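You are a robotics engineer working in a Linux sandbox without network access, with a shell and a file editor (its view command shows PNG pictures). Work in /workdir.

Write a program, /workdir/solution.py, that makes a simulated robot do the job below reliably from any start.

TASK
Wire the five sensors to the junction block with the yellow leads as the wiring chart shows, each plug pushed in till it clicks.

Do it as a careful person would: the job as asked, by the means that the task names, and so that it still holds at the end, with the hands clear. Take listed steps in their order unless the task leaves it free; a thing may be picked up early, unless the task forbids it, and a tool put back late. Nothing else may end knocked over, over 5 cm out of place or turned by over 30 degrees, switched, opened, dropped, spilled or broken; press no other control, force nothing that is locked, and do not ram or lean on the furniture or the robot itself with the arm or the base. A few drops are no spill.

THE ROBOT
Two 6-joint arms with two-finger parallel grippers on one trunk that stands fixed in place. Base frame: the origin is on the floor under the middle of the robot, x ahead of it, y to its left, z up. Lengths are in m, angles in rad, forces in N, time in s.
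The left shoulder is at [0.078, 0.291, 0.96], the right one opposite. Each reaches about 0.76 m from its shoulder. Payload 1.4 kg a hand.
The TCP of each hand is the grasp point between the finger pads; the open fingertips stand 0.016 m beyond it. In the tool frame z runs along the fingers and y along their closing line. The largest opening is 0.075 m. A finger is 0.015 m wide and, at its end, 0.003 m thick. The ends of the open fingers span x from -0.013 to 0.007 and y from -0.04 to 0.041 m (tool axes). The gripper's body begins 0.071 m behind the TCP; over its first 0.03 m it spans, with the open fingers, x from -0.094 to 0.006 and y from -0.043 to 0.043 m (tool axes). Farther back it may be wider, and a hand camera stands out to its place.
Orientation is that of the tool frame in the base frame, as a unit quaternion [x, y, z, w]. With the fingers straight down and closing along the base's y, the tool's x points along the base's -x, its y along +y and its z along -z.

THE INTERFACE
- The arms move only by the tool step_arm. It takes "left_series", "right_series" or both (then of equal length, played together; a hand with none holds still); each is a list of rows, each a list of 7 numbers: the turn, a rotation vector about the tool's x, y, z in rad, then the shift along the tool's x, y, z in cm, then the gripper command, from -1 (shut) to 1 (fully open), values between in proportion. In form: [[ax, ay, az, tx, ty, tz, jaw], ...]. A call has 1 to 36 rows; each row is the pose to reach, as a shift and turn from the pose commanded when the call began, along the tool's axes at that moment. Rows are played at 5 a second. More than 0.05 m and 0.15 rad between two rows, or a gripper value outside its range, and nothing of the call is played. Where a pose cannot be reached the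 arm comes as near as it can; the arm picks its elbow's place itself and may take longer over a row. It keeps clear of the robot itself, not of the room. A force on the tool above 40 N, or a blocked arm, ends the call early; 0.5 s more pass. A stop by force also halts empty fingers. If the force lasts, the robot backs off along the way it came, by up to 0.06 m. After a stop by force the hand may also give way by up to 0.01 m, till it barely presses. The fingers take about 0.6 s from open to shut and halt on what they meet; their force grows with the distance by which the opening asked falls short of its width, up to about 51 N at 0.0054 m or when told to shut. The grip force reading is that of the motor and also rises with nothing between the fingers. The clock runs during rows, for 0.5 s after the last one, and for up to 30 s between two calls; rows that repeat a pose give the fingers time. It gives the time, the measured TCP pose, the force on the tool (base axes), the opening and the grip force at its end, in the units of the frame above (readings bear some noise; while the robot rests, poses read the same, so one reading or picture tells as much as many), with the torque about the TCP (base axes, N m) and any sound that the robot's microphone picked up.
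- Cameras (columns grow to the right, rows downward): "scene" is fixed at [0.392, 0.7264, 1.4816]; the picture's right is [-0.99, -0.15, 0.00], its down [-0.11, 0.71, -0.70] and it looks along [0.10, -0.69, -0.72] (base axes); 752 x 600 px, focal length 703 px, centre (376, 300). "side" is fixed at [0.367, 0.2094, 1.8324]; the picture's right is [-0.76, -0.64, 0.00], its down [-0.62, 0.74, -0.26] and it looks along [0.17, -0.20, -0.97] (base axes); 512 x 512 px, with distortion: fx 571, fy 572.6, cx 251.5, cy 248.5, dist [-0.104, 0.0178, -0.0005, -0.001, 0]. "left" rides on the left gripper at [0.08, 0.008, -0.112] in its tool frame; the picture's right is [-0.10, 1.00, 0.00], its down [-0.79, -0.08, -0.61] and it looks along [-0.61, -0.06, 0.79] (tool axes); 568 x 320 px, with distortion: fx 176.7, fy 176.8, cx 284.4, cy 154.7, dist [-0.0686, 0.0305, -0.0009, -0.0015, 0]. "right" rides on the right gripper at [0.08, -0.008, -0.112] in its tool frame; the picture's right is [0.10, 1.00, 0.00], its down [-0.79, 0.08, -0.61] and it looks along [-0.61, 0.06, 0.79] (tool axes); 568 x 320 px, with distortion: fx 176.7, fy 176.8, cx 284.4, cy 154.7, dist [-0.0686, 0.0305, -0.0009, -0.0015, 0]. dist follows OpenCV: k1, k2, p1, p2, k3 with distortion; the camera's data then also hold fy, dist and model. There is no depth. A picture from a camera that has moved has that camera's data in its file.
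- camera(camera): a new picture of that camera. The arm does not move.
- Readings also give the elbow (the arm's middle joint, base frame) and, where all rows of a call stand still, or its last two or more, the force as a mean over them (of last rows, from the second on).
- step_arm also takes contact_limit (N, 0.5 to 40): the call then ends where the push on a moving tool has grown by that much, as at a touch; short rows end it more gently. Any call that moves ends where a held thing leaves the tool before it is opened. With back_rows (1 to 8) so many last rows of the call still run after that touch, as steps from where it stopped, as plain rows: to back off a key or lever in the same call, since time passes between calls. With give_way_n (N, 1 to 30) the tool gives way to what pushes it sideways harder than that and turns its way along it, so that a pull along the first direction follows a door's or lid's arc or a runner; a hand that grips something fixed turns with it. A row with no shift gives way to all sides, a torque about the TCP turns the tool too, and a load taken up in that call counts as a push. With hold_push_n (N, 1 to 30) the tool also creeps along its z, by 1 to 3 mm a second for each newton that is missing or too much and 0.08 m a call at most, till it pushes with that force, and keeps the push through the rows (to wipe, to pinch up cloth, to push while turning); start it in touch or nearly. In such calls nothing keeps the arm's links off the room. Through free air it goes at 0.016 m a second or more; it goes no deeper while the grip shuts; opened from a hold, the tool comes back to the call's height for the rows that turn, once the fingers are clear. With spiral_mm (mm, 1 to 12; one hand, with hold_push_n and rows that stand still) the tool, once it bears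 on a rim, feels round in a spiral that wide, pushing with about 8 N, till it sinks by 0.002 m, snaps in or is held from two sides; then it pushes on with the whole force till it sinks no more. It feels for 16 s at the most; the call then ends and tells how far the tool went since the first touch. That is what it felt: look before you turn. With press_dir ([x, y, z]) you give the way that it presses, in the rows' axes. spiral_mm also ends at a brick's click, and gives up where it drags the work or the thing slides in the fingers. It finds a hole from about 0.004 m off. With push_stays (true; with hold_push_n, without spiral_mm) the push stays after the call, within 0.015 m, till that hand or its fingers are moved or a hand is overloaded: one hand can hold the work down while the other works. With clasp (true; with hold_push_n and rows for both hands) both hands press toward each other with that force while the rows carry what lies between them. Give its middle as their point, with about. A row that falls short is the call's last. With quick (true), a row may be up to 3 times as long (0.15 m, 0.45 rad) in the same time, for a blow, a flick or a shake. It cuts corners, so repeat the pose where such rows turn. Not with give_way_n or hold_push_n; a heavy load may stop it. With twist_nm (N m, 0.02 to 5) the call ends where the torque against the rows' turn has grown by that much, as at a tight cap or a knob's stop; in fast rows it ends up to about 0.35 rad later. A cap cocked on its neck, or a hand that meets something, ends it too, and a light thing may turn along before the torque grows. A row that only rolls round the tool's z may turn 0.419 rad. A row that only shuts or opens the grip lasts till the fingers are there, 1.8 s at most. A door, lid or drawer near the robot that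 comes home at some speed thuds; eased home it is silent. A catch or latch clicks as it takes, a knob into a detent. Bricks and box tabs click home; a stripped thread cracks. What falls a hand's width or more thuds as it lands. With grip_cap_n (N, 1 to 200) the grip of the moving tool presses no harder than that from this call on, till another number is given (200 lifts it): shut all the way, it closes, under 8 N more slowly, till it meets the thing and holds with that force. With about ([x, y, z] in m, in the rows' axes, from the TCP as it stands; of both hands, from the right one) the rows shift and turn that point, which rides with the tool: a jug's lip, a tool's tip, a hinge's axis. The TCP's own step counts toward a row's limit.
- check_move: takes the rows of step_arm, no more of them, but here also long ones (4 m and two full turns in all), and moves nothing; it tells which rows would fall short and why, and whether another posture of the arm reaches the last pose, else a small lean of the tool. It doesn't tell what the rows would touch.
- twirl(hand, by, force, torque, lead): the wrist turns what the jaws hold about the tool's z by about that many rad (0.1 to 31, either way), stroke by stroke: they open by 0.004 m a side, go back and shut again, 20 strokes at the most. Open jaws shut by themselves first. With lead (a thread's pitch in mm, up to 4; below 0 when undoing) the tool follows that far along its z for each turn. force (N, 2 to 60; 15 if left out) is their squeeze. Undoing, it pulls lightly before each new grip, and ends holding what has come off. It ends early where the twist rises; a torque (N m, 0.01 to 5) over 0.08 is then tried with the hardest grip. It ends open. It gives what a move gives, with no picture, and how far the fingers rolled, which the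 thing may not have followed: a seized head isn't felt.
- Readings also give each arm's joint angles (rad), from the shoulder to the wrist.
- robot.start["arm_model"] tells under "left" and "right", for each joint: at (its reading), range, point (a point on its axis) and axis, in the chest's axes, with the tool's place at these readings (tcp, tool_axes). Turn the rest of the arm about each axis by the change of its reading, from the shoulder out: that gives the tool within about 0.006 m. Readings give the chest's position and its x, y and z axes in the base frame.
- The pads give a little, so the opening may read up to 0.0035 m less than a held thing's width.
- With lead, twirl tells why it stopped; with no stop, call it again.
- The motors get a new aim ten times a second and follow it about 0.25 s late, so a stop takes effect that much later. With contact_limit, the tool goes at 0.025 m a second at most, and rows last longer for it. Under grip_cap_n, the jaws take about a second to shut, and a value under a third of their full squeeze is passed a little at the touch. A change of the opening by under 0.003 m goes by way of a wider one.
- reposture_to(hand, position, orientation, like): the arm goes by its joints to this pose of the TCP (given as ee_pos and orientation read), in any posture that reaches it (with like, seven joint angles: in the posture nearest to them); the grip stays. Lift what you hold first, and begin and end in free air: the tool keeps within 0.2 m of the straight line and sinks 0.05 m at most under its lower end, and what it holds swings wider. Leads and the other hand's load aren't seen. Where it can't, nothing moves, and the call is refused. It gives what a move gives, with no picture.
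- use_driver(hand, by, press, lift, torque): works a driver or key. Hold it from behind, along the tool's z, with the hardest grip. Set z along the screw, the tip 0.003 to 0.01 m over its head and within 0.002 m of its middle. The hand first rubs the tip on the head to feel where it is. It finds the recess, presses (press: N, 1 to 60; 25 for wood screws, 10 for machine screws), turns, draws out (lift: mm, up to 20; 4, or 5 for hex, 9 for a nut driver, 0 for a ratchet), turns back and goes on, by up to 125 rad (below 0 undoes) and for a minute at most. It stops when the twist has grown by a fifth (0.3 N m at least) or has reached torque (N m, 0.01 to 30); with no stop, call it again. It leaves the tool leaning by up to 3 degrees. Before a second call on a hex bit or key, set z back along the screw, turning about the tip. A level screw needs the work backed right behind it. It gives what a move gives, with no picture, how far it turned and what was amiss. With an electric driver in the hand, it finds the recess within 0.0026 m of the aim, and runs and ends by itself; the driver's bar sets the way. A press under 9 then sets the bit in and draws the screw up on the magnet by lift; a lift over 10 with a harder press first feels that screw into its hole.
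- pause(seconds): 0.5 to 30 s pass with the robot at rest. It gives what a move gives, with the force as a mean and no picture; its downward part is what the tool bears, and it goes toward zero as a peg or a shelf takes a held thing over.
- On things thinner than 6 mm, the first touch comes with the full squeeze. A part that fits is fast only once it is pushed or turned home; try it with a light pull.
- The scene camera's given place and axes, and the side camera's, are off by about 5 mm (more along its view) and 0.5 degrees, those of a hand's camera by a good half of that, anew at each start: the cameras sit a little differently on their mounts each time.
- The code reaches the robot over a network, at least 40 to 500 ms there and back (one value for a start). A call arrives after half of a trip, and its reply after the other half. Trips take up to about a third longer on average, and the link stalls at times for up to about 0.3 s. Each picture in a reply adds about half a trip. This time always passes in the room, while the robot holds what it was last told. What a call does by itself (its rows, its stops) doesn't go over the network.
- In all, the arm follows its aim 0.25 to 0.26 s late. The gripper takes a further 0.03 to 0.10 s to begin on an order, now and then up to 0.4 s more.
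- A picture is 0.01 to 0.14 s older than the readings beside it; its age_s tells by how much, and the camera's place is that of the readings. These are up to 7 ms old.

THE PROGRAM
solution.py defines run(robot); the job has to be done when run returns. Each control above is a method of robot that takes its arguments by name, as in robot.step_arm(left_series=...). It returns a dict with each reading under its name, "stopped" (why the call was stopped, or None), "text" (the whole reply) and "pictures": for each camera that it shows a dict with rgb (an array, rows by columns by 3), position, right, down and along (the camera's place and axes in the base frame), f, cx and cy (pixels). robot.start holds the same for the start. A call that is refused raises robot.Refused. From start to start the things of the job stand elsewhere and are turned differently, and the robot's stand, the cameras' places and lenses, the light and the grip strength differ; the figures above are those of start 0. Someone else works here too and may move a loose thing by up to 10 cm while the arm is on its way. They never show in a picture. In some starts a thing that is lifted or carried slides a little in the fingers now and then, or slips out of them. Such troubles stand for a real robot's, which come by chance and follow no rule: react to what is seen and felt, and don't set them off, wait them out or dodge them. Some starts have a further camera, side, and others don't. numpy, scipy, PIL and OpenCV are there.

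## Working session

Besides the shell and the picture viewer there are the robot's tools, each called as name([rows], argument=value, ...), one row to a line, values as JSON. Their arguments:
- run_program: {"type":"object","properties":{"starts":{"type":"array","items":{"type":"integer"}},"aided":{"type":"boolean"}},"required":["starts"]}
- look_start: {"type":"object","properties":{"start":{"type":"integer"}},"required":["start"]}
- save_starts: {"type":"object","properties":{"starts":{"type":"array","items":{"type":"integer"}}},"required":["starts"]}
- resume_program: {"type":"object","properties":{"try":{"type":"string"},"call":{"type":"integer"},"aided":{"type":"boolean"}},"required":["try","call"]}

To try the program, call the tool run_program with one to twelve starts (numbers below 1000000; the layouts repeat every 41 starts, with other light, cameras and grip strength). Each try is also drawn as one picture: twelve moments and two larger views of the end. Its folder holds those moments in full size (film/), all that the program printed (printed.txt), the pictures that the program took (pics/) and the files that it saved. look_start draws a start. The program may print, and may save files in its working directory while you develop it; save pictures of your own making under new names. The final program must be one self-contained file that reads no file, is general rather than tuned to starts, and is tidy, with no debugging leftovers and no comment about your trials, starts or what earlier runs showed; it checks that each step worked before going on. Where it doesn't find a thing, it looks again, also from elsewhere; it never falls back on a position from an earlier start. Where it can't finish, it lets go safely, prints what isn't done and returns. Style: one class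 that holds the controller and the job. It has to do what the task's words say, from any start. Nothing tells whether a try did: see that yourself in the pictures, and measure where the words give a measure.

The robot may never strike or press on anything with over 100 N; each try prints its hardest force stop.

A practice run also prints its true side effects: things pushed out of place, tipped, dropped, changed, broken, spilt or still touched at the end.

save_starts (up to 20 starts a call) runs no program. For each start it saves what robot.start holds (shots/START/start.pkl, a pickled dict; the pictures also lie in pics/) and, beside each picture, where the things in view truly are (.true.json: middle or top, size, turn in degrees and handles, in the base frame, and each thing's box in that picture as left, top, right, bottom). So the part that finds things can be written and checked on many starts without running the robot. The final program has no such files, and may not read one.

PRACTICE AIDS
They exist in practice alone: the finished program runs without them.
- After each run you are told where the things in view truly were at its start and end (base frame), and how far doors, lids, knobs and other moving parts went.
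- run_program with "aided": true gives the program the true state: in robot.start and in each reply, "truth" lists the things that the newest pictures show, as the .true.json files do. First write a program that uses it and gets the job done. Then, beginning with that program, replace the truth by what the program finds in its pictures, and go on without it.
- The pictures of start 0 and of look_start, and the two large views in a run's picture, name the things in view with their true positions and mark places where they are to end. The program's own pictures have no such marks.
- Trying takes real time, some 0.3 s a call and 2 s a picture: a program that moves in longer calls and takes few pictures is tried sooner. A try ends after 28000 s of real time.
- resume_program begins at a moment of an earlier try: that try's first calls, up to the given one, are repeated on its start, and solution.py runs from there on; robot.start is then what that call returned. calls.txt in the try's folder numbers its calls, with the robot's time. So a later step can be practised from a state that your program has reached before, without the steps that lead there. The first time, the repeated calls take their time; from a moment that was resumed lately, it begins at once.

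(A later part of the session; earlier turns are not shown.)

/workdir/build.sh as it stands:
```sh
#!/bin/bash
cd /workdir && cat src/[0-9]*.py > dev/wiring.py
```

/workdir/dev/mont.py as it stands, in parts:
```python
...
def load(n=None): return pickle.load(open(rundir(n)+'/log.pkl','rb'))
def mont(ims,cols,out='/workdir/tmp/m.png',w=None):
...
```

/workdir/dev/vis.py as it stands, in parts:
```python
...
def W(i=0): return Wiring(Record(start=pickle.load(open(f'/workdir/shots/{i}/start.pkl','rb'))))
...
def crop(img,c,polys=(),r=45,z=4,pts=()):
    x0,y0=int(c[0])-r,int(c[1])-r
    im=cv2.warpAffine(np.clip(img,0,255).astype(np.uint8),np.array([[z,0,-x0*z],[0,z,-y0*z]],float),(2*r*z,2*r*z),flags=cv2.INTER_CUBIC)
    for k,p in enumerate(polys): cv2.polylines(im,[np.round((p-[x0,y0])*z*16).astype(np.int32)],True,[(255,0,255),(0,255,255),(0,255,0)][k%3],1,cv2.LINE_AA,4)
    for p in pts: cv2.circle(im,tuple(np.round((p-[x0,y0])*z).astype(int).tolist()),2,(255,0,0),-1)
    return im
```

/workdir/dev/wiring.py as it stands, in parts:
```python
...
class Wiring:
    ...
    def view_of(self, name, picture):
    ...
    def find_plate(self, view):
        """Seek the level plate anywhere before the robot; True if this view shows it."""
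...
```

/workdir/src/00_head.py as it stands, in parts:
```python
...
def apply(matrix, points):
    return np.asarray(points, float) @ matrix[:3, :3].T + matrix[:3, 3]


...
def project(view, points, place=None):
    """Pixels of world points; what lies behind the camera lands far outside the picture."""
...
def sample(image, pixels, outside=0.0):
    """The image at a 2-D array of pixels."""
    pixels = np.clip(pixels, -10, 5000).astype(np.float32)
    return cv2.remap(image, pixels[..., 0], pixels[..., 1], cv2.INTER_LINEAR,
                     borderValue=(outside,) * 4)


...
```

```bash
cd /workdir && cat src/60_survey.py src/70_job.py
```

```text
    # ------------------------------------------------------------ telling the leads apart

    def mouth(self, socket):
        return apply(self.plate, SOCKETS[socket])

    def loose_plugs(self, views, count):
        """The count best plugs that these views show, each plug once."""
        for view in views:
            view.plugs = getattr(view, "plugs", None) or self.find_plugs(view)
        plugs = []
        for plug in sorted((p for view in views for p in view.plugs), key=lambda p: -p.match):
            bodies = [other.waist + np.arange(-0.02, 0.021, 0.005)[:, None] * other.way
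                      for other in plugs]
            if plug.match > 0.25 and all(distance(b, plug.waist).min() > 0.0095 for b in bodies):
                plugs.append(Record(**vars(plug), socket=None, checked=False))
        for plug, old in itertools.product(plugs, self.layout.ends if self.layout else []):
            if old.checked and distance(plug.waist, old.waist) < 0.012 and plug.way @ old.way < -0.9:
                plug.waist, plug.way, plug.checked = old.waist, old.way, True
        return plugs[:count]

    def remembered(self, ends):
        """What the last survey says against each two of these ends being one lead's."""
        if not self.layout:
            return 0
        apart = distance([[end.waist] for end in ends], [old.waist for old in self.layout.ends])
        stayed = apart < 0.012
        moves = np.where(stayed, 0, 1 + 30 * apart + 6 * stayed.any(0) + 6 * stayed.any(1)[:, None])
        costs = (moves[:, None, :, None] + moves[None, :, None, :] + self.layout.regrets / 2)
        return np.minimum(costs.min((2, 3)), 14)

    @staticmethod
    def regrets(costs, count):
        """For each two ends, how much dearer the cheapest count pairs get if they are a pair."""
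        @functools.lru_cache(None)
        def best(free, pairs):
            if pairs == 0 or len(free) < 2 * pairs:
                return 1e6 * pairs
            first, rest = min(free), free - {min(free)}
            return min(best(rest, pairs),
                       *(costs[first, other] + best(rest - {other}, pairs - 1) for other in rest))

        ends = range(len(costs))
        totals = costs + [[best(frozenset(ends) - {a, b}, count - 1) if a != b else 1e6
                           for b in ends] for a in ends]
        return totals - totals.min()

    def clutter(self, views, places):
        """How much lies on the table around each of these places for a plug."""
        around = np.array(list(itertools.product(np.arange(-0.04, 0.031, 0.005),
                                                 np.arange(-0.024, 0.025, 0.003))))
        points = [place.waist + around @ [place.way, np.cross(UP, place.way)] for place in places]
        black, _, cable, valid = sum(sample(self.lead_maps(view), project(view, points)).mean(1)
                                     for view in views).T
        return (black + cable + 0.01) / (valid + 0.05)

    def sort_out(self, views):
        """The loose plugs and the seated ends of unfinished leads, each with its mate if seen."""
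        unfinished = [pair for pair in self.wiring.items() if not set(pair) <= self.seated]
        plugs = self.loose_plugs(views, len(SOCKETS) - len(self.seated) + 2)
        if not plugs:
            return None
        ends = plugs + [Record(waist=self.mouth(s), socket=s, checked=False)
                        for s, _ in unfinished if s in self.seated]
        traces, lines = zip(*(self.trace(view, plugs) for view in views))
        loose, known = len(plugs), len(ends)
        costs = np.full((known + 2,) * 2, 10.0)
        costs[:loose, :loose] = np.minimum(np.mean(traces, 0) + np.min(traces, 0), 44) / 2
        places = np.array([end.waist for end in ends])
        costs[:known, :known] += (self.remembered(ends)
                                  + 100 * (distance(places[:, None], places) > LEAD + 0.07))
        for plug, own in zip(plugs, zip(*lines)):
            plug.line = min(own, key=lambda line: line.cost)
        doubts = np.array([70 * max(0.5 - plug.match, 0) + 0.5 * plug.line.cost for plug in plugs]
                          + [-1000] * (known - loose) + [24, 24])
        regrets = self.regrets(costs + doubts + doubts[:, None], min(len(unfinished), known + 2) // 2)
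        for end, row, doubt in zip(ends, regrets, doubts):
            end.real = row.min() < 1e-6
            end.mate = ends[row.argmin()] if end.real and row.argmin() < known else None
            end.margin, end.doubt = np.sort(row)[1], doubt
            end.other, end.tied = (end.mate or end).waist, (end.mate or end).socket is not None
        sure = sum(bool(end.mate) and end.doubt < 12 and (end.socket is None or end.margin > 6)
                   for end in ends) == len(unfinished)
        before_walls = [Record(waist=spot, way=-self.plate[:3, 0])
                        for spot in apply(self.plate, WALLS + (0.045, 0, 0))]
        return Record(ends=ends, regrets=regrets[:known, :known], sure=sure, views=views,
                      wall_clutter=self.clutter(views, before_walls))

    def look_from(self, hand, tilt, asides):
        """Views from a hand over the plate at these distances from its middle."""
        views, self.jaw[hand] = [], 0.075
        for y in asides:
            place = apply(self.plate, [0.04 + 0.1 * tilt, y * HANDS[hand], CRUISE])
            self.travel(hand, pose(axes((np.sin(tilt), 0, -np.cos(tilt)), (-1, 0, 0)), place))
            views.append(self.look(hand))
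        self.park(hand)
        return views

    def above_sockets(self, view):
        """The colours that a view shows where each socket's plug would stand."""
        points = self.mouth(slice(None))[:, None] + np.arange(0, 0.056, 0.002)[:, None] * UP
        colours = sample(view.rgb, project(view, points))
        return np.log(colours / np.percentile(view.rgb, 75, axis=(0, 1)) + 0.1)

    def inspect(self):
        """Clear views from the fixed cameras; a socket that looks empty again counts as open."""
        for hand in HANDS:
            self.park(hand)
        views = [self.look(name) for name in self.cameras]
        if views and self.seated:
            change = np.mean([np.abs(self.above_sockets(view) - self.empty[view.name])
                              for view in views], (0, 2, 3))
            socket = min(self.seated, key=lambda s: change[s])
            if change[socket] < 0.35: self.p('FAINT', socket, change[socket])  #DEV
            if change[socket] < (0.7 if "pop" in self.sounds else 0.18):
                self.p('UNSEATED', socket)  #DEV
                self.seated.remove(socket)
        self.sounds = []
        return views

    def survey(self, views, closely):
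        """See how the leads lie, by these views and where needed from the hands as well."""
        layout = None if closely else self.sort_out(views)
        if not (layout and layout.sure):
            for hand in HANDS:
                views = views + self.look_from(hand, 0.1, [0.32, 0.1])
            layout = self.sort_out(views)
        self.layout = layout

    # ----------------------------------------------------------------------- the job

    def calibrate(self, hand, views, aside):
        """Look at the plate from three poses; True if the arm's errors have become known."""
        side = HANDS[hand]
        out = max(0.0, 0.33 - self.plate[0, 3])
        for place, z, x in (((out, (aside + 0.02) * side, 0.14), (0.3, 0, -1), (-1, 0, 0)),
                            ((out / 2, aside * side, 0.09), (0.3, 0.1 * side, -1), (0, side, 0)),
                            ((out, aside * side, 0.12), (0.7, -0.3 * side, -1), (-1, 0, 0))):
            self.travel(hand, pose(axes(z, x), apply(self.plate, place)), 0.1)
            views.append(self.look(hand))
            self.p('calibrate', hand, views[-1].fixed, np.round(views[-1].support))  #DEV
        done = sum(view.fixed for view in views) >= 2 and self.fix_fingers(views)
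        self.park(hand)
        return done

    def look_ahead(self, hand):
        """A view from a hand held high before the robot."""
        self.play(hand, [np.array([0, -0.1, 0.15, 0.9, 0, 0])] * 2)
        view = self.look(hand, fix=False)
        self.park(hand)
        return view

    def prepare(self):
        """Find the plate, calibrate the arms and cameras on it and read the chart.

        Gives what could not be found, or None.
        """
        start = {name: self.view_of(name, picture)
                 for name, picture in self.robot.start["pictures"].items()}
        views = {hand: [start[hand]] for hand in HANDS}
        for hand in HANDS:
            self.relax(hand)
            self.park(hand)
            views[hand].append(self.look(hand, fix=False))
        fixed = [self.look(name) for name in ("scene", "side") if name in start]
        if not any(map(self.find_plate, itertools.chain(fixed, map(self.look_ahead, HANDS)))):
            return "the junction block"
        for view in fixed:
            found = self.register(view, np.diag([0.008, 0.008, 0.012] + [0.012] * 3) ** 2)
            if found:
                view.pose = self.cameras[view.name] = view.pose @ nudge(found[0])
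                self.empty[view.name] = self.above_sockets(view)
        if not all(any(self.calibrate(hand, views[hand], aside) for aside in (0.14, 0.2, 0.1))
                   for hand in HANDS):
            return "the block and the fingertips in the hands' cameras"
        views = fixed + [view for hand in HANDS for view in views[hand] if view.fixed]
        if self.read_chart(views) or self.read_chart(
                views + [view for hand in HANDS for view in self.look_from(hand, 0.8, [0.1])]):
            return None
        return "the wiring chart"

    def open_spots(self, plug, height):
        """Spots on the table beside the plate that a plug's lead is long enough for."""
        spots = apply(self.plate, [(x, y, TABLE_Z * MM + height) for x in (0.085, 0.11, 0.14, 0.17)
                                   for y in np.arange(-0.36, 0.41, 0.04)])
        return spots[distance(spots, plug.other) < LEAD * (0.88 if plug.tied else 1.1)]

    def plan_place(self, hand, style, plug, socket):
        """A clear place where a hand can lay a plug so that it can be taken to its socket."""
        plain = self.styles("plug")[0]
        style = Record(**{**vars(style), "lean": 0, "yaw": np.pi * round(style.yaw / np.pi),
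                          "tilt": np.clip(style.tilt, -0.5, 0.4)})
        places = [Record(waist=spot, way=turn(angle * UP) @ self.plate[:3, 0])
                  for spot in self.open_spots(plug, PLUG_RADIUS)
                  for angle in np.radians(np.arange(75, 286, 15))]
        held = self.grip_pose(places[0], plain)[1]
        able = [other for other in HANDS if self.plan_pivot(other, held, socket)]
        for place, clutter in zip(places, self.clutter(self.layout.views, places)):
            place.cost = (4 * distance(place.waist, plug.waist) + 10 * clutter
                          - 0.3 * place.way @ (plug.way + unit(place.waist - plug.other)))
        best = None
        for place in sorted(places, key=lambda place: place.cost):
            if best and best.cost < place.cost:
                break
            place.goal = self.grip_pose(place, style)[0]
            if able and self.room(hand, place.goal) > 0.004:
                grips = [self.grip_pose(Record(waist=place.waist, way=turn(a * UP) @ place.way),
                                        plain)[0] for a in (0.3, -0.3)]
                room = max(min(self.room(other, grip) for grip in grips) for other in able)
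                place.cost += 60 * max(0.005 - room, 0)
                best = place if not best or place.cost < best.cost else best
        return best

    def remote(self, plug):
        """Whether a plug lies too far out for a square grip."""
        if not plug or plug.socket is not None or self.on_plate(plug.waist)[0] < 0.15:
            return False
        square = [style for style in self.styles("shift") if abs(np.sin(style.yaw)) < 0.3]
        return not any(self.plan_grip(hand, plug, square) for hand in HANDS)

    def tow(self, hand, far):
        """Raise a held plug high over the plate, so that its lead draws its far end in."""
        foot = self.links[hand].foot
        for y in np.linspace(far.waist[1], foot[1], 20):
            place = np.array([max(self.plate[0, 3] - 0.08, 0.3), y, self.table + 0.42])
            out = unit((place - foot) * [1, 1, 0])
            goal = pose(axes(out - 0.8 * UP, -out), place)
            if self.room(hand, goal) > 0.005:
                self.p('tow', self.on_plate(far.waist), self.on_plate(place))  #DEV
                self.travel(hand, goal)
                self.look('scene', tag='tow')  #DEV
                return

    def plug_in(self, plug, socket, tries):
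        """Take a lying plug to its socket. None if there is no way to, else whether it clicked."""
        options = []
        for hand in HANDS:
            style = self.plan_grip(hand, plug, self.styles("plug"))
            plan = style and self.plan_pivot(hand, self.grip_pose(plug, style)[1], socket)
            if plan:
                across = max(0, -HANDS[hand] * self.mouth(socket)[1])
                options.append((style.cost + plan.cost + 3 * across, hand, style))
        if not options or (tries < 6 and self.remote(plug.mate)):
            return None
        _, hand, style = sorted(options)[tries // 4 % len(options)]
        self.p('PLUG', socket, self.on_plate(plug.waist), plug.way, (hand, style.yaw, style.tilt, style.lean))  #DEV
        held = self.pick(hand, plug, style)
        if not held:
            return False
        self.report(hand, held, 'lifted')  #DEV
        held, height = self.see_held([self.look(hand)], held), 0.02
        self.report(hand, held, 'seen')  #DEV
        plan = self.plan_pivot(hand, held, socket)
        self.p('pivot plan', plan and (int(plan.wall), plan.azimuth, plan.angle), np.round(self.layout.wall_clutter, 2))  #DEV
        if plan and held.match > 0.14 and abs(distance(held.tip, held.pinch) - GRIP) < 0.006:
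            self.lift(hand, plug)
            upright, height = self.pivot(hand, held, plan), CRUISE
            held = upright or self.turned(held, plan.angle)
            if upright and self.seat(hand, upright, socket):
                self.seated.add(socket)
                self.let_go(hand)
                self.wall_misses /= 2
                plug.waist, plug.checked = self.mouth(socket), False
                return True
            self.wall_misses[plan.wall] += 1
        place = self.plan_place(hand, style, plug, socket) or Record(
            waist=plug.waist, goal=self.grip_pose(plug, style)[0])
        self.p('ASIDE', self.on_plate(place.waist), self.opening(hand))  #DEV
        self.lay_down(hand, held, place.goal, height)
        plug.waist, plug.checked = place.waist, False
        return False

    def lift(self, hand, plug):
        """Lift a plug toward its lead's other end, so that this stays where it is."""
        slack = 0.1 * ramp(distance(plug.waist, plug.other), 0.3, 0.45)
        self.travel(hand, shifted(self.tool(hand), 0.14 * UP + slack * unit(plug.other - plug.waist)),
                    -np.inf)

    def shift(self, plug, socket, tries):
        """Take a plug to a better place. None if there is no way to, else whether it was done."""
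        styles = {hand: self.plan_grip(hand, plug, self.styles("shift", tries)) for hand in HANDS}
        for hand in sorted((hand for hand in HANDS if styles[hand]), key=lambda h: styles[h].cost):
            place = self.plan_place(hand, styles[hand], plug, socket)
            if place:
                self.p('SHIFT', self.on_plate(plug.waist), hand, styles[hand], self.on_plate(place.waist), place.way)  #DEV
                held = self.pick(hand, plug, styles[hand])
                if held and self.remote(plug.mate):
                    self.tow(hand, plug.mate)
                    self.travel(hand, shifted(place.goal, 0.2 * UP))
                if held:
                    self.lay_down(hand, held, place.goal, 0.02)
                    plug.waist, plug.checked = place.waist, False
                return bool(held)
        return None

    def plan_drag(self, hand, plug, spot, styles):
        """The pose to which to pull a spot of a plug's cable, so that it follows into the open."""
        places = []
        for waist in self.open_spots(plug, CABLE_RADIUS):
            way = unit((plug.waist - waist) * [1, 1, 0])
            pull = distance(plug.waist, waist) - spot.length
            end = self.on_plate(waist + spot.length * way)
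            if pull > 0.03:
                places.append(Record(waist=waist, way=way, cost=abs(end[0] - 0.11) + 0.25 * pull))
        for place in sorted(places, key=lambda place: place.cost)[:12]:
            style = self.plan_grip(hand, place, styles)
            if style:
                return self.grip_pose(place, style)[0]
        return None

    def drag(self, plug, _, tries):
        """Pull a plug out by its cable. None if there is no way to, else whether it was done."""
        line = plug.line.points
        spots = [Record(waist=line[k], way=unit(line[k - 1] - line[k + 1]),
                        length=distance(line[k], plug.waist))
                 for k in range(2 + tries % 3, len(line) - 1, 3)]
        if plug.line.cost > 14:
            return None
        costs = self.clutter(self.layout.views, spots) + [2 * spot.length for spot in spots]
        for index, hand in itertools.product(np.argsort(costs), HANDS):
            style = self.plan_grip(hand, spots[index], self.styles("cable"))
            goal = style and self.plan_drag(hand, plug, spots[index], [
                other for other in self.styles("cable") if abs(other.yaw - style.yaw) < 1.6])
            if goal is not None:
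                self.p('DRAG', self.on_plate(plug.waist), hand, style, self.on_plate(spots[index].waist), self.on_plate(goal[:3, 3]))  #DEV
                held = self.pick_cable(hand, spots[index], style)
                if held:
                    self.lay_down(hand, held, goal, -0.01)
                    plug.checked = False
                return bool(held)
        return None

    def next_plugs(self):
        """The plugs that may go in next, each with its socket.

        A begun lead is finished first. The inner sensors and the leads nearest to the block come
        before the others, which the loops of the finished leads then leave in the open.
        """
        plugs = [end for end in self.layout.ends if end.real and end.socket is None]
        if any(end.socket is not None for end in self.layout.ends) or not plugs:
            return [(plug, self.wiring[plug.mate.socket]) for plug in plugs if plug.tied]
        sensor = min(set(SENSORS) - self.seated, key=lambda s: abs(SOCKETS[s, 1]))
        first = min(plugs, key=lambda plug: (not plug.mate) + np.sum(
            np.abs(self.on_plate([plug.waist, plug.other])) @ [1, 0.25, 0]))
        lead = sorted(filter(None, (first, first.mate)),
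                      key=lambda plug: plug.waist[1] * SOCKETS[sensor, 1])
        return sorted(zip(lead, (self.wiring[sensor], sensor)), key=lambda end: self.remote(end[0]))

    def advance(self, tries, failures):
        """Do one step toward the next click; True if it worked. Failures bring other steps first."""
        plugs = self.next_plugs()[::-1 if failures // 4 % 2 else 1]
        steps = [(step, plug) for plug in plugs for step in (self.plug_in, self.shift)]
        steps += [(self.drag, plug) for plug in plugs]
        first = (None, None, self.shift, self.drag)[failures % 4]
        for step, (plug, socket) in sorted(steps, key=lambda entry: entry[0] != first):
            done = step(plug, socket, tries)
            if done is not None:
                return done
        return False

    def wire(self):
        """Plug in lead after lead, for as long as that makes headway."""
        tries = failures = most = 0
        views = self.inspect()
        while tries < 24 and len(self.seated) < len(SOCKETS):
            self.survey(views, closely=failures > 1)
            failures = 0 if self.layout and self.advance(tries, failures) else failures + 1
            views = self.inspect()
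            tries = 0 if len(self.seated) > most else tries + 1
            most = max(most, len(self.seated))

    def withdraw(self):
        """Put down what the hands still hold, and park them."""
        for hand in HANDS:
            if self.plate is not None and not self.parked(hand):
                self.relax(hand)
                if self.jaw[hand] <= PINCH:
                    tool = self.tool(hand)
                    self.glide(hand, shifted(tool, (self.table + 0.02 - tool[2, 3]) * UP),
                               contact_limit=15)
                self.let_go(hand)
            self.park(hand)

    def work(self):
        """Do the job, and say what is left of it."""
        try:
            missing = self.prepare()
            if missing:
                print(f"Could not make out {missing}.")
            else:
                self.wire()
        except self.robot.Refused as refusal:
            print(f"The robot refused a move: {refusal}")
            with contextlib.suppress(self.robot.Refused):
                self.withdraw()
        left = [name for socket, name in enumerate(NAMES) if socket not in self.seated]
        print(f"Not plugged in: {', '.join(left)}." if left else "All five sensors are wired.")


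def run(robot):
    Wiring(robot).work()
```

```bash
cd /workdir && cat dev/lab.py dev/ed.py dev/sm.py dev/lg.sh dev/st.py; head -30 dev/pv.py; ls runs | tail -30
```

```text
import sys, pickle, os, time
sys.path.insert(0,'/workdir/dev')
from wiring import *
np.set_printoptions(precision=4,suppress=True,linewidth=170)
def true_plate(P): return pose(np.eye(3),[0.265+0.05*round((P[0,3]-0.265)/0.05),0.04+0.05*round((P[1,3]-0.04)/0.05),0.772])
class Lab(Wiring):
    """development wrapper: logs, checkpoints"""
    def __init__(s,robot,state=None):
        s.out=open('out.txt','w',buffering=1); s.log=[]
        if state:
            super().__init__(Record(start=pickle.load(open('/workdir/shots/0/start.pkl','rb')))); s.__dict__.update(pickle.load(open(state,'rb'))); s.robot=robot; s.pattern=s.plug_pattern()
            s.reading.update({k:v for k,v in robot.start.items()})
        else: super().__init__(robot); s.calls=0
        outer=s
        class R:
            start=robot.start; Refused=robot.Refused
            def __getattr__(_,n):
                f=getattr(robot,n)
                def g(**kw):
                    outer.calls+=1; r=f(**kw)
                    if 'truth' in r: outer.truth=r['truth']
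                    if n!='camera':
                        for l in r['text'].split('\n'):
                            if l.strip() and not l.startswith(('left_','right_','chest','clock','left joints','right joints','stops so')): outer.p('   >>',n,l)
                    return r
                return g
        s.robot=R(); s.truth=robot.start.get('truth')
    def p(s,*a): print(f'[{s.calls} {s.reading["clock"]:.0f}s]',' '.join(str(round(x,4) if isinstance(x,float) else x) for x in a).replace('array','').replace('namespace','').replace('np.float64',''),file=s.out)
    def look(s,name,fix=True,tag=''):
        e0=s.tool(name) if name in HANDS else None; v=super().look(name,fix)
        if fix and name in HANDS and (not v.fixed or np.abs(s.err(name,e0)[0]).max()>4): s.p('look',name,v.fixed,np.round(v.support),*s.err(name,e0))
        s.log.append(dict(cam=name,tag=f'{s.calls} {tag}',pic=dict(rgb=v.rgb.astype(np.uint8)),view={k:x for k,x in v.__dict__.items() if k not in('rgb','maps')},plate=s.plate,truth=s.truth,seated=set(s.seated),
                     tool={h:s.tool(h) for h in HANDS},error={h:s.error[h].copy() for h in HANDS},r={k:x for k,x in s.reading.items() if k not in('pictures','arm_model','truth')}))
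        return v
    def inspect(s):
        for h in HANDS: s.park(h)
        s.checkpoint(); return super().inspect()
    def sort_out(s,views):
        t=time.time(); lay=super().sort_out(views)
        if lay: s.p('survey',len(views),'sure' if lay.sure else 'UNSURE',s.judge(lay,[l['truth'] for l in s.log[-len(views):] if l['truth']]),f'{time.time()-t:.0f}s')
        else: s.p('survey none')
        return lay
    def judge(s,lay,truths):
        """compare a layout with the truth"""
        P={}
        for k,tr in enumerate(truths):
            s.truth=tr; lead=None; n=0
            for t in tr:
                if t['name']=='sensor lead': lead=np.array(t['centre']); n=0
                if t['name']=='sensor plug':
                    n+=1; c=apply(s.own(),t['centre']); key=next((q for q in P if distance(q,c)<0.004),tuple(c))
                    if P.get(key) is None: P[key]=lead if n<3 else None
        out=[]
        def near(e):
            c=e.waist+(0.013*UP if e.socket is not None else 0.0055*e.way); q=min(P,key=lambda q:distance(q,c)); return q if distance(q,c)<0.014 else None
        for i,e in enumerate(lay.ends):
            xy='%.0f,%.0f'%tuple(1000*s.on_plate(e.waist)[:2])
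            if e.socket is not None: out.append(f'margin {e.margin:.0f}')
            elif e.real and (e.doubt>8 or not e.mate): out.append(f'{xy}:m{e.match:.2f}l{e.line.cost:.0f}'+('' if e.mate else ' single'))
            if P and e.real:
                a=near(e)
                if a is None: out.append(f'FALSE {xy}')
                elif e.mate and near(e.mate) and id(e)<id(e.mate):
                    la,lb=P[a],P[near(e.mate)]
                    if la is not None and lb is not None and distance(la,lb)>0.004: out.append(('NOTE WRONGMATE' if e.tied or e.socket is not None else 'swap')+f' {xy} {e.margin:.0f}')
        return ' '.join(out)
    def checkpoint(s,name=None):
        pickle.dump({k:({a:b for a,b in v.items() if a!='pictures'} if k=='reading' else Record(**{**vars(v),'views':[]}) if k=='layout' and v else v) for k,v in s.__dict__.items() if k not in('out','log','robot')},open(f'state_{s.calls}.pkl','wb')); s.p('CHECKPOINT',name)
    def save(s): pickle.dump(s.log,open('log.pkl','wb'))
    def tplugs(s): return [t for t in s.truth if t['name']=='sensor plug']
    def tnear(s,p):
        t=min(s.tplugs(),key=lambda t:np.linalg.norm(np.subtract(t['centre'],p))); return np.array(t['centre']),t['tilt'],t['yaw']
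    def own(s): return s.plate@np.linalg.inv(true_plate(s.plate))
    def tleads(s):
        L=[]
        for t in s.truth:
            if t['name']=='sensor lead' or (t['name']=='sensor plug' and (not L or len(L[-1])==2)): L.append([])
            if t['name']=='sensor plug': L[-1].append(Record(c=apply(s.own(),t['centre']),tilt=t['tilt']))
        return L
    def report(s,h,held,tag):
        T=s.tool(h); c=held.tip-0.0225*held.way; out=''
        P=[p for l in s.tleads() for p in l if np.linalg.norm(p.c-apply(T,c))<0.02] if s.truth else []
        if P: out=f'err {np.round(1000*(apply(np.linalg.inv(T),P[0].c)-c),1)} tilt {P[0].tilt} at {np.round(1000*s.on_plate(P[0].c),1)}'
        s.p(tag,'est',np.round(held.tip*1000,1),round(np.degrees(np.arctan2(held.way[0],held.way[2]))),round(getattr(held,'match',0),2),'tilt',round(np.degrees(np.arccos(-T[2,:3]@held.way))),out)
    def err(s,h,goal):
        t=s.tool(h); return np.round((t[:3,3]-goal[:3,3])*1000,1),np.round(np.degrees(Rotation.from_matrix(t[:3,:3]@goal[:3,:3].T).as_rotvec()),1)
    def go(s,h,goal,**kw):
        q=s.posture(h,goal)
        if s.margin(h,q)<0: s.p('MARGIN',s.margin(h,q),q)
        return s.play(h,[q],**kw)
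def guarded(f,state=None):
    def run(robot):
        w=Lab(robot,state)
        try: f(w)
        except Exception:
            import traceback; w.p(traceback.format_exc()); print(traceback.format_exc())
        w.save()
    return run
def sub(f,a,b):
    f='/workdir/'+(f if '.' in f else __import__('glob').glob(f'src/{f}*',root_dir='/workdir')[0]); s=open(f).read(); assert a in s,(f,a); open(f,'w').write(s.replace(a,b))
def cut(f,a,b,new):
    f='/workdir/'+(f if '.' in f else __import__('glob').glob(f'src/{f}*',root_dir='/workdir')[0]); s=open(f).read(); i=s.index(a); j=s.index(b,i+1) if b else len(s); open(f,'w').write(s[:i]+new+s[j:])
# one line per attempt
import sys,re,glob
for d in sorted(glob.glob('/workdir/runs/%03d_start%s'%(int(sys.argv[1]),sys.argv[2] if len(sys.argv)>2 else '*'))):
    print('==',d[-11:]); cur=''
    for l in open(d+'/out.txt'):
        t=l.split(); n=t[0][1:] if t else ''
        if re.search(r'\] (PLUG|SHIFT|DRAG)',l):
            if cur: print(cur)
            x=re.findall(r'-?\d*\.\d*',(l+'[').split('[',2)[2])[:2]; h=re.search(r"'(l|r)",l)
            cur=f"{n} {t[2][0]}{t[3] if t[2]=='PLUG' else ''}{h.group(1) if h else '-'} {float(x[0])*1000:.0f},{float(x[1])*1000:.0f}" if len(x)>1 else l.strip()
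        elif ' high ' in l: cur+=' high'
        elif ' shut ' in l: cur+=' o%.1f'%(1000*float(t[3]))
        elif 'walled est' in l and 'err' in l: cur+=(' U' if 'unw' in l else ' w')
        elif 'touch est' in l and 'err' in l: cur+=' t'+l.split('tilt')[-1].split()[0]
        elif 'snap' in l: cur+=' OK'
        elif '>>' in l: cur+=' R' if 'out of reach' in l else ' LEFT' if 'left the tool' in l else ' {'+' '.join(t[4:])[:60]+'}'
        elif 'Error' in l or 'NOTE' in l: cur+=' !'+l.strip()[:100]
    print(cur, l.split(']')[0])
#!/bin/bash
# lg.sh run_start from to
r=$(printf "%03d_start%s" ${1%_*} ${1#*_})
awk -v a=$2 -v b=$3 '{n=substr($1,2)+0; if(n>=a&&n<=b){$2="";print}}' /workdir/runs/$r/out.txt | grep -vE "${4:-CHECKPOINT}" | cut -c1-${5:-140}
import sys; sys.path.insert(0,'/workdir/dev')
from vis import *
def state(r,n):
    """the controller after the survey that begins at checkpoint n"""
    w=W(int(r.split('_')[1])%41); w.__dict__.update(pickle.load(open(rundir(r)+f'/state_{n}.pkl','rb'))); w.p=print; w.pattern=w.plug_pattern()
    L=[l for l in load(r) if n<int(l['tag'].split()[0])<=n+len(w.cameras)]
    w.layout=w.sort_out([V(w,l) for l in L]); return w
import sys; sys.path.insert(0,'/workdir/dev')
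from vis import *
# pv.py cols radius run:calls ...   (radius 0 = whole picture)
ims=[]; r0=int(sys.argv[2])
for r in sys.argv[3:]:
    r,_,sel=r.partition(':'); sel=eval(sel)
    for l in load(r):
        if int(l['tag'].split()[0]) in sel: ims.append(lab(crop(l['pic']['rgb'],(285,125),r=r0,z=max(1,135//r0)) if r0 else l['pic']['rgb'],r+' '+l['tag']))
mont(ims,int(sys.argv[1]))
023_start5
023_start7
023_start9
024_start18
024_start5
025_start12
025_start18
025_start3
025_start5
025_start7
025_start9
026_start12
026_start3
026_start5
026_start6
026_start7
026_start9
027_start6
028_start0
028_start1
028_start10
028_start13
028_start14
028_start15
028_start16
028_start17
028_start18
028_start2
028_start4
028_start8
```

```bash
cd /workdir && cat dev/vis.py dev/mont.py dev/sv.py; ls dev; ls runs/028_start4 | head -20; cat runs/028_start4/printed.txt | tail -5; ls shots/4 shots/4/pics
```

```text
import sys; sys.path.insert(0,'/workdir/dev')
from wiring import *; from mont import *; import time
np.set_printoptions(precision=4,suppress=True,linewidth=170)
def W(i=0): return Wiring(Record(start=pickle.load(open(f'/workdir/shots/{i}/start.pkl','rb'))))
def V(w,l):
    w.plate=l['plate']; w.error=l['error']; w.reading=l['r']
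    if w.plate is not None: w.table=w.plate[2,3]+TABLE_Z*MM
    return Record(rgb=l['pic']['rgb'].astype(np.float32),**{k:v for k,v in l['view'].items() if k!='maps'})
def outline(v,tip,way):
    b=unit(np.cross(way,tip-v.pose[:3,3])); P=[]
    for a,e,r,_ in PLUG: P+=[(a,r),(e,r)]
    P=np.array(P+[(a,-r) for a,r in P[::-1]])*MM
    return project(v,tip-P[:,:1]*way+P[:,1:]*b)
def crop(img,c,polys=(),r=45,z=4,pts=()):
    x0,y0=int(c[0])-r,int(c[1])-r
    im=cv2.warpAffine(np.clip(img,0,255).astype(np.uint8),np.array([[z,0,-x0*z],[0,z,-y0*z]],float),(2*r*z,2*r*z),flags=cv2.INTER_CUBIC)
    for k,p in enumerate(polys): cv2.polylines(im,[np.round((p-[x0,y0])*z*16).astype(np.int32)],True,[(255,0,255),(0,255,255),(0,255,0)][k%3],1,cv2.LINE_AA,4)
    for p in pts: cv2.circle(im,tuple(np.round((p-[x0,y0])*z).astype(int).tolist()),2,(255,0,0),-1)
    return im
import sys,pickle,cv2,numpy as np,glob
def last(): return sorted(glob.glob('/workdir/runs/*'),key=lambda s:int(s.split('/')[-1].split('_')[0]))[-1]
def rundir(n): return last() if n in('l',None) else (glob.glob(f'/workdir/runs/{int(n):03d}_*')[0] if '_' not in str(n) else '/workdir/runs/%03d_start%s'%(int(n.split('_')[0]),n.split('_')[1]))
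def load(n=None): return pickle.load(open(rundir(n)+'/log.pkl','rb'))
def mont(ims,cols,out='/workdir/tmp/m.png',w=None):
    if w: ims=[cv2.resize(i,(w,int(i.shape[0]*w/i.shape[1])),interpolation=cv2.INTER_CUBIC if w>i.shape[1] else cv2.INTER_AREA) for i in ims]
    ims=[i if i.ndim==3 else np.dstack([i]*3) for i in ims]
    W=max(i.shape[1] for i in ims); rows=[]
    for k in range(0,len(ims),cols):
        ch=ims[k:k+cols]; H=max(i.shape[0] for i in ch); r=np.zeros((H,W*cols,3),np.uint8)
        for j,i in enumerate(ch): r[:i.shape[0],j*W:j*W+i.shape[1]]=np.clip(i,0,255)
        rows.append(r)
    cv2.imwrite(out,np.vstack(rows)[...,::-1])
def lab(im,t):
    im=np.ascontiguousarray(im).copy(); cv2.putText(im,str(t),(3,13),0,0.45,(0,0,0),3); cv2.putText(im,str(t),(3,13),0,0.45,(0,255,255),1); return im
if __name__=='__main__':
    L=load(sys.argv[1]); idx=eval(sys.argv[2]) if len(sys.argv)>2 and sys.argv[2]!='all' else range(len(L))
    mont([lab(L[i]['pic']['rgb'],f"{i} {L[i]['cam']} {L[i]['tag']}") for i in idx],int(sys.argv[3]) if len(sys.argv)>3 else 3,w=int(sys.argv[4]) if len(sys.argv)>4 else None)
import sys; sys.path.insert(0,'/workdir/dev')
from vis import *
# montage of survey pictures, cropped to the work area
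ims=[]
for r in sys.argv[3:]:
    r,_,sel=r.partition(':'); L=[l for l in load(r) if l['cam']==sys.argv[1] and l['plate'] is not None]; w=W(0)
    if sel: L=[L[i] for i in eval(sel)]
    for l in L:
        v=V(w,l); p=project(v,apply(w.plate,[(x,y,z) for x in(-0.08,0.27) for y in(-0.38,0.42) for z in(-0.03,0.05)])); a=np.maximum(p.min(0),0).astype(int); b=p.max(0).astype(int)
        ims.append(lab(l['pic']['rgb'][a[1]:b[1],a[0]:b[0]],r+' '+l['tag']))
mont(ims,int(sys.argv[2]),w=min(1900//int(sys.argv[2]),700))
__pycache__
ba.py
ba2.py
base.py
cam.py
ch.py
ed.py
fa.py
gd.py
hd.py
kfit.py
kin.py
lab.py
lg.sh
mont.py
ov.py
pr.py
pv.py
reach.py
reg0.py
sm.py
sol_job.py
st.py
sv.py
t1.py
t10.py
t11.py
t12.py
t13.py
t14.py
t15.py
t16.py
t17.py
t18.py
t19.py
t2.py
t20.py
t21.py
t22.py
t23.py
t3.py
t4.py
t5.py
t6.py
t7.py
t8.py
t9.py
truecam.py
vis.py
wiring.py
calls.txt
film
film.png
log.pkl
out.txt
pics
printed.txt
solution.py
state_1021.pkl
state_1051.pkl
state_107.pkl
state_1084.pkl
state_1136.pkl
state_1165.pkl
state_1212.pkl
state_1257.pkl
state_1285.pkl
state_1329.pkl
state_1375.pkl
state_1403.pkl
Not plugged in: port 2, port 3, the blue sensor.
shots/4:
pics
start.pkl

shots/4/pics:
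000_left.json
000_left.png
000_left.true.json
000_right.json
000_right.png
000_right.true.json
000_scene.json
000_scene.png
000_scene.true.json
000_side.json
000_side.png
000_side.true.json
```

View /workdir/start0/pics/000_scene.png

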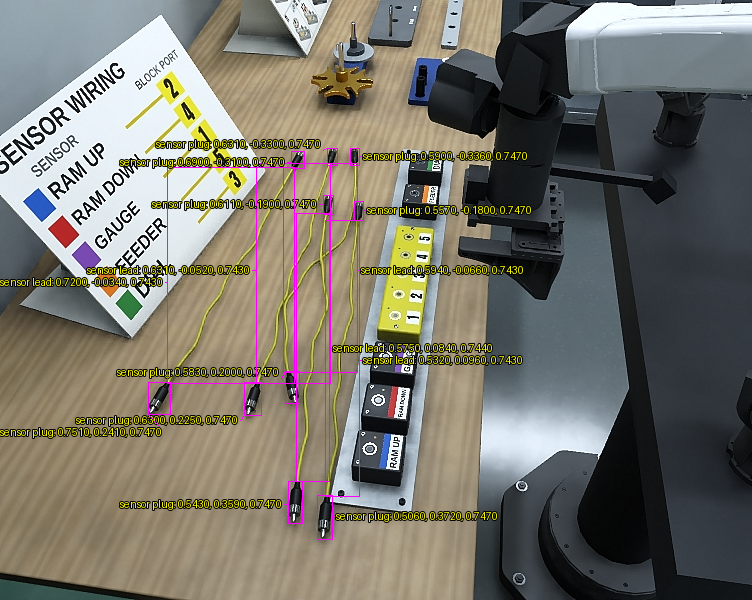

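```bash
cd /workdir && cat dev/t15.py; cat > dev/t24.py <<'E'
import sys; sys.path.insert(0,'/workdir/dev')
from vis import *
ims=[]
for i in range(20):
    w=W(i); w.p=lambda *a:None
    v=w.view_of('scene',w.robot.start['pictures']['scene'])
    import json
    T=json.load(open(f'/workdir/shots/{i}/pics/000_scene.true.json'))
    T=T if isinstance(T,list) else T.get('things',T)
    if i==4: print([ (t['name'],t.get('centre')) for t in T if 'plug' not in t['name']])
    if not w.find_plate(v): print('no',i); continue
    g=np.stack(np.meshgrid(np.arange(0.40,-0.08,-0.002),np.arange(0.46,-0.46,-0.002),[-0.03],indexing='ij'),-1)[:,:,0]
    ims.append(lab(sample(v.rgb,project(v,apply(w.plate,g))).astype(np.uint8),f'{i} x={w.plate[0,3]:.3f}'))
mont(ims,4)
E
./build.sh; python dev/t24.py
```

```text
import sys; sys.path.insert(0,'/workdir/dev')
from vis import *
P=pickle.load(open('/workdir/tmp/plates.pkl','rb'))
for i in eval(sys.argv[1]):
    w=W(i); w.plate=P[i,'scene']; w.table=w.plate[2,3]+TABLE_Z*MM; w.p=lambda *a:print(i,*a,end=' '); t=time.time()
    print(w.read_chart([w.view_of(c,w.robot.start['pictures'][c]) for c in sys.argv[2:] if c in w.robot.start['pictures']]),f'{time.time()-t:.1f}')
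[('sensor lead', [0.488, 0.157, 0.743]), ('sensor lead', [0.51, -0.017, 0.744]), ('sensor lead', [0.581, 0.063, 0.743]), ('sensor lead', [0.609, 0.152, 0.743]), ('sensor lead', [0.676, 0.181, 0.745]), ('foot bush', [0.397, -0.458, 0.755])]
```

View /workdir/tmp/m.png

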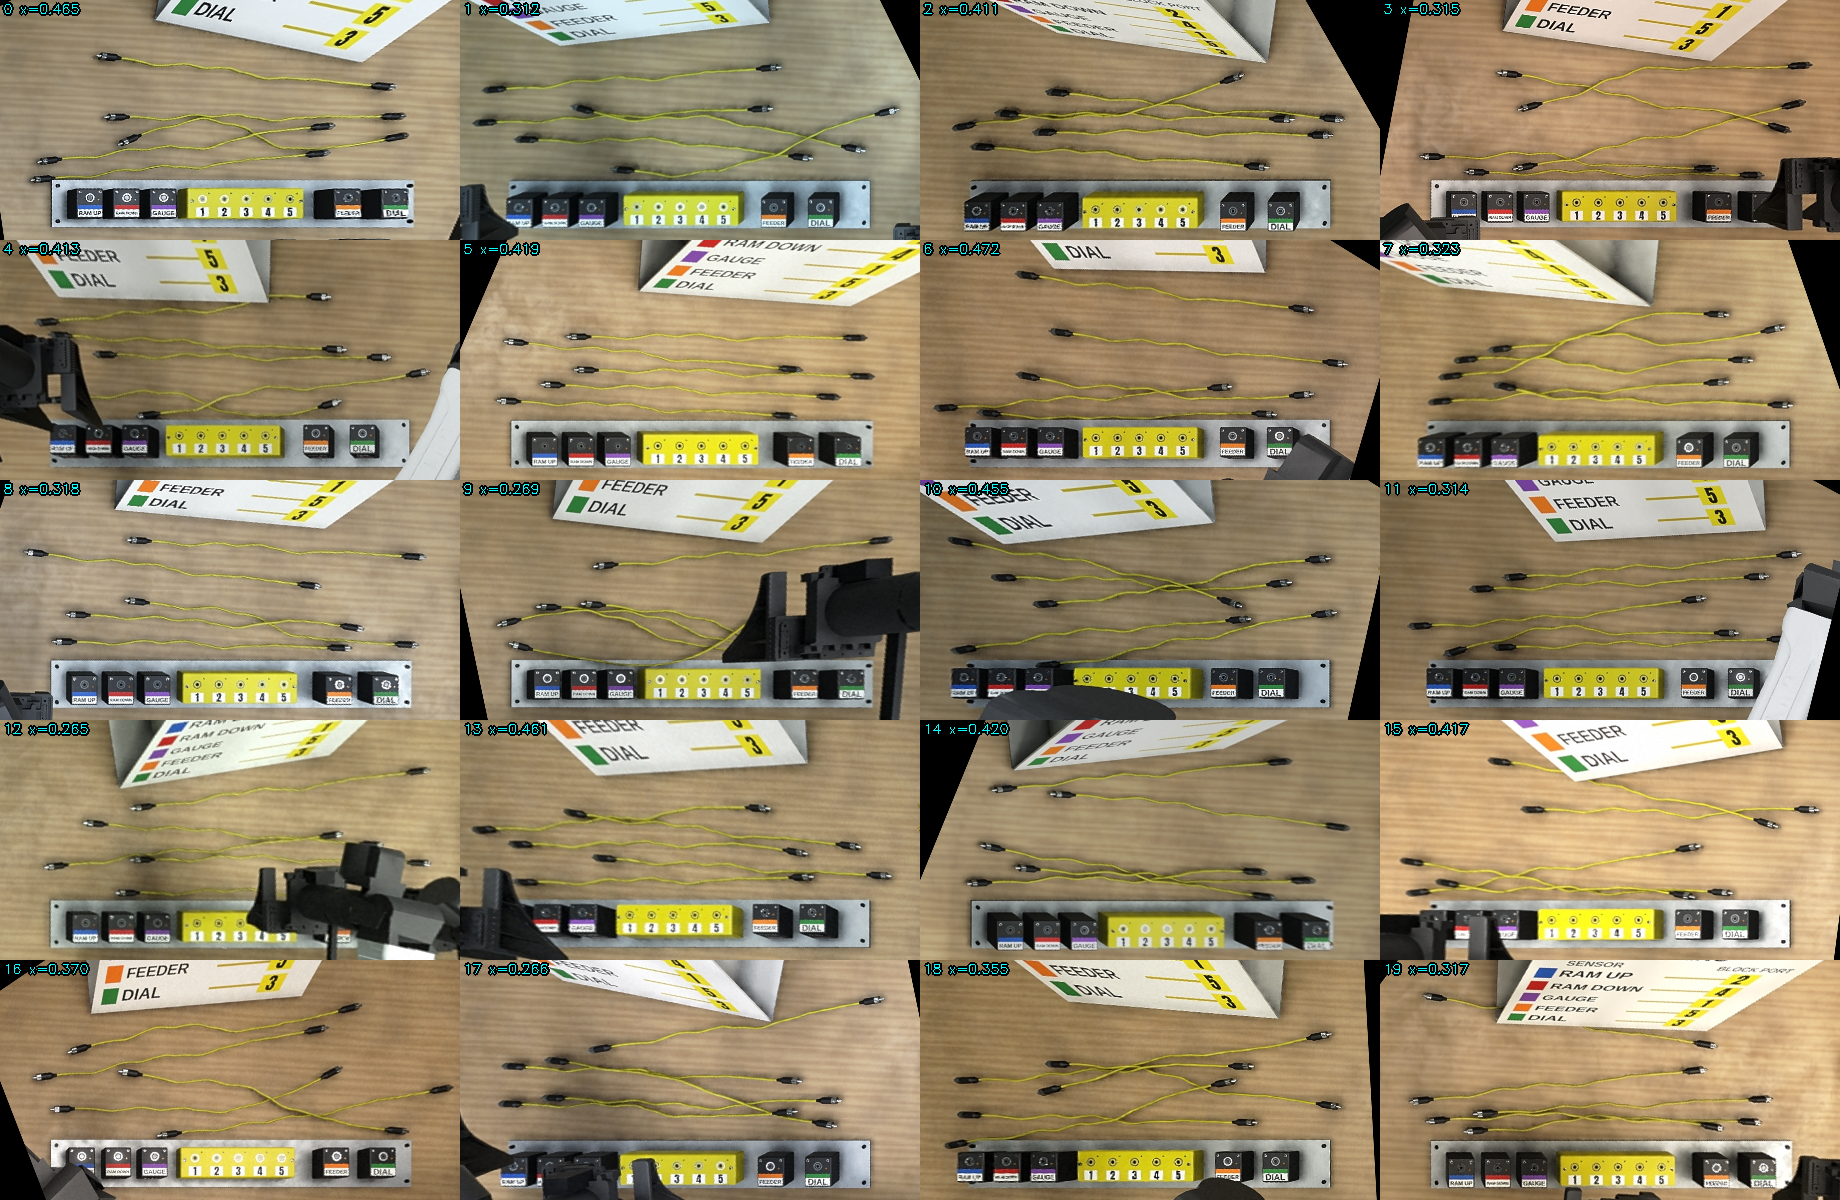

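```bash
cd /workdir && cat > dev/t25.py <<'E'
import sys; sys.path.insert(0,'/workdir/dev')
from vis import *
import json
ims=[]
for i,c in ((19,(0.29,0.22)),(19,(0.26,0.0)),(4,(0.28,-0.06)),(15,(0.28,0.08))):
    w=W(i); w.p=lambda *a:None
    v=w.view_of('scene',w.robot.start['pictures']['scene']); w.find_plate(v)
    for n in ('scene','side'):
        if n in w.robot.start['pictures']:
            v=w.view_of(n,w.robot.start['pictures'][n])
            ims.append(lab(crop(v.rgb,project(v,apply(w.plate,(*c,-0.03))),r=55,z=4),f'{i} {n}'))
    T=json.load(open(f'/workdir/shots/{i}/pics/000_scene.true.json')); T=T if isinstance(T,list) else T.get('things',T)
    print(i,[t for t in T if 'lead' in t['name']][-1], {t['name'] for t in T})
mont(ims,4)
E
python dev/t25.py
```

```text
19 {'name': 'sensor lead', 'centre': [0.594, 0.073, 0.744], 'corners': [[0.551, -0.174, 0.747], [0.638, 0.32, 0.747], [0.638, 0.32, 0.747], [0.551, -0.174, 0.747]], 'top_z': 0.747, 'box': [247, 258, 366, 508]} {'wiring chart', 'sensor lead', 'sensor plug'}
19 {'name': 'sensor lead', 'centre': [0.594, 0.073, 0.744], 'corners': [[0.551, -0.174, 0.747], [0.638, 0.32, 0.747], [0.638, 0.32, 0.747], [0.551, -0.174, 0.747]], 'top_z': 0.747, 'box': [247, 258, 366, 508]} {'wiring chart', 'sensor lead', 'sensor plug'}
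4 {'name': 'sensor lead', 'centre': [0.676, 0.181, 0.745], 'corners': [[0.699, -0.067, 0.748], [0.699, -0.067, 0.748], [0.652, 0.431, 0.747], [0.652, 0.431, 0.747]], 'top_z': 0.748, 'box': [375, 134, 531, 277]} {'foot bush', 'sensor lead', 'sensor plug'}
15 {'name': 'sensor lead', 'centre': [0.674, -0.059, 0.745], 'corners': [[0.613, -0.302, 0.747], [0.729, 0.185, 0.747], [0.729, 0.185, 0.747], [0.613, -0.302, 0.747]], 'top_z': 0.749, 'box': [508, 183, 523, 436]} {'sensor lead', 'sensor plug'}
```

View /workdir/tmp/m.png

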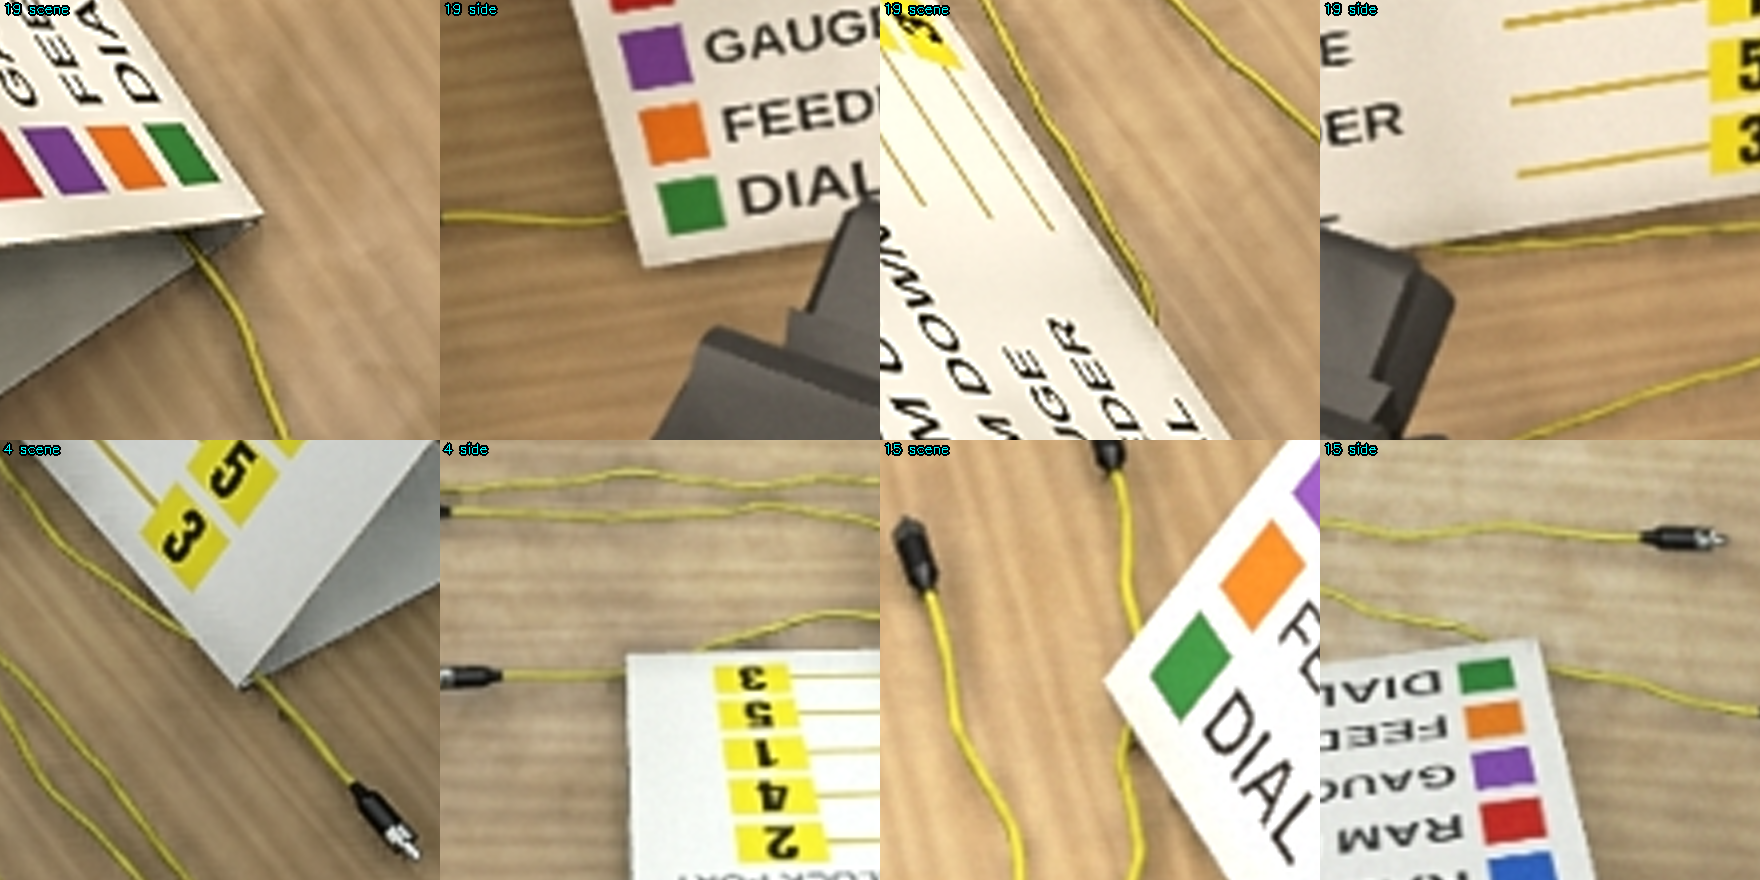

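```bash
cd /workdir && python - <<'E'
import json,glob
for i in range(20):
    for f in glob.glob(f'/workdir/shots/{i}/pics/*.true.json'):
        T=json.load(open(f)); T=T if isinstance(T,list) else T.get('things',T)
        c=[t for t in T if 'chart' in t['name']]
        if c: print(i,{k:v for k,v in c[0].items() if k not in('box','name')}); break
E
```

```text
3 {'centre': [0.718, 0.036, 0.873], 'size': [0.42, 0.193, 0.265], 'yaw': -98.0, 'tilt': 0, 'foot_top_z': [0.74, 1.005]}
12 {'centre': [0.655, 0.17, 0.873], 'size': [0.42, 0.193, 0.265], 'yaw': -81.0, 'tilt': 0, 'foot_top_z': [0.74, 1.005]}
17 {'centre': [0.676, 0.114, 0.873], 'size': [0.42, 0.193, 0.265], 'yaw': -101.0, 'tilt': 0, 'foot_top_z': [0.74, 1.005]}
19 {'centre': [0.678, 0.006, 0.873], 'size': [0.42, 0.193, 0.265], 'yaw': -92.0, 'tilt': 0, 'foot_top_z': [0.74, 1.005]}
```

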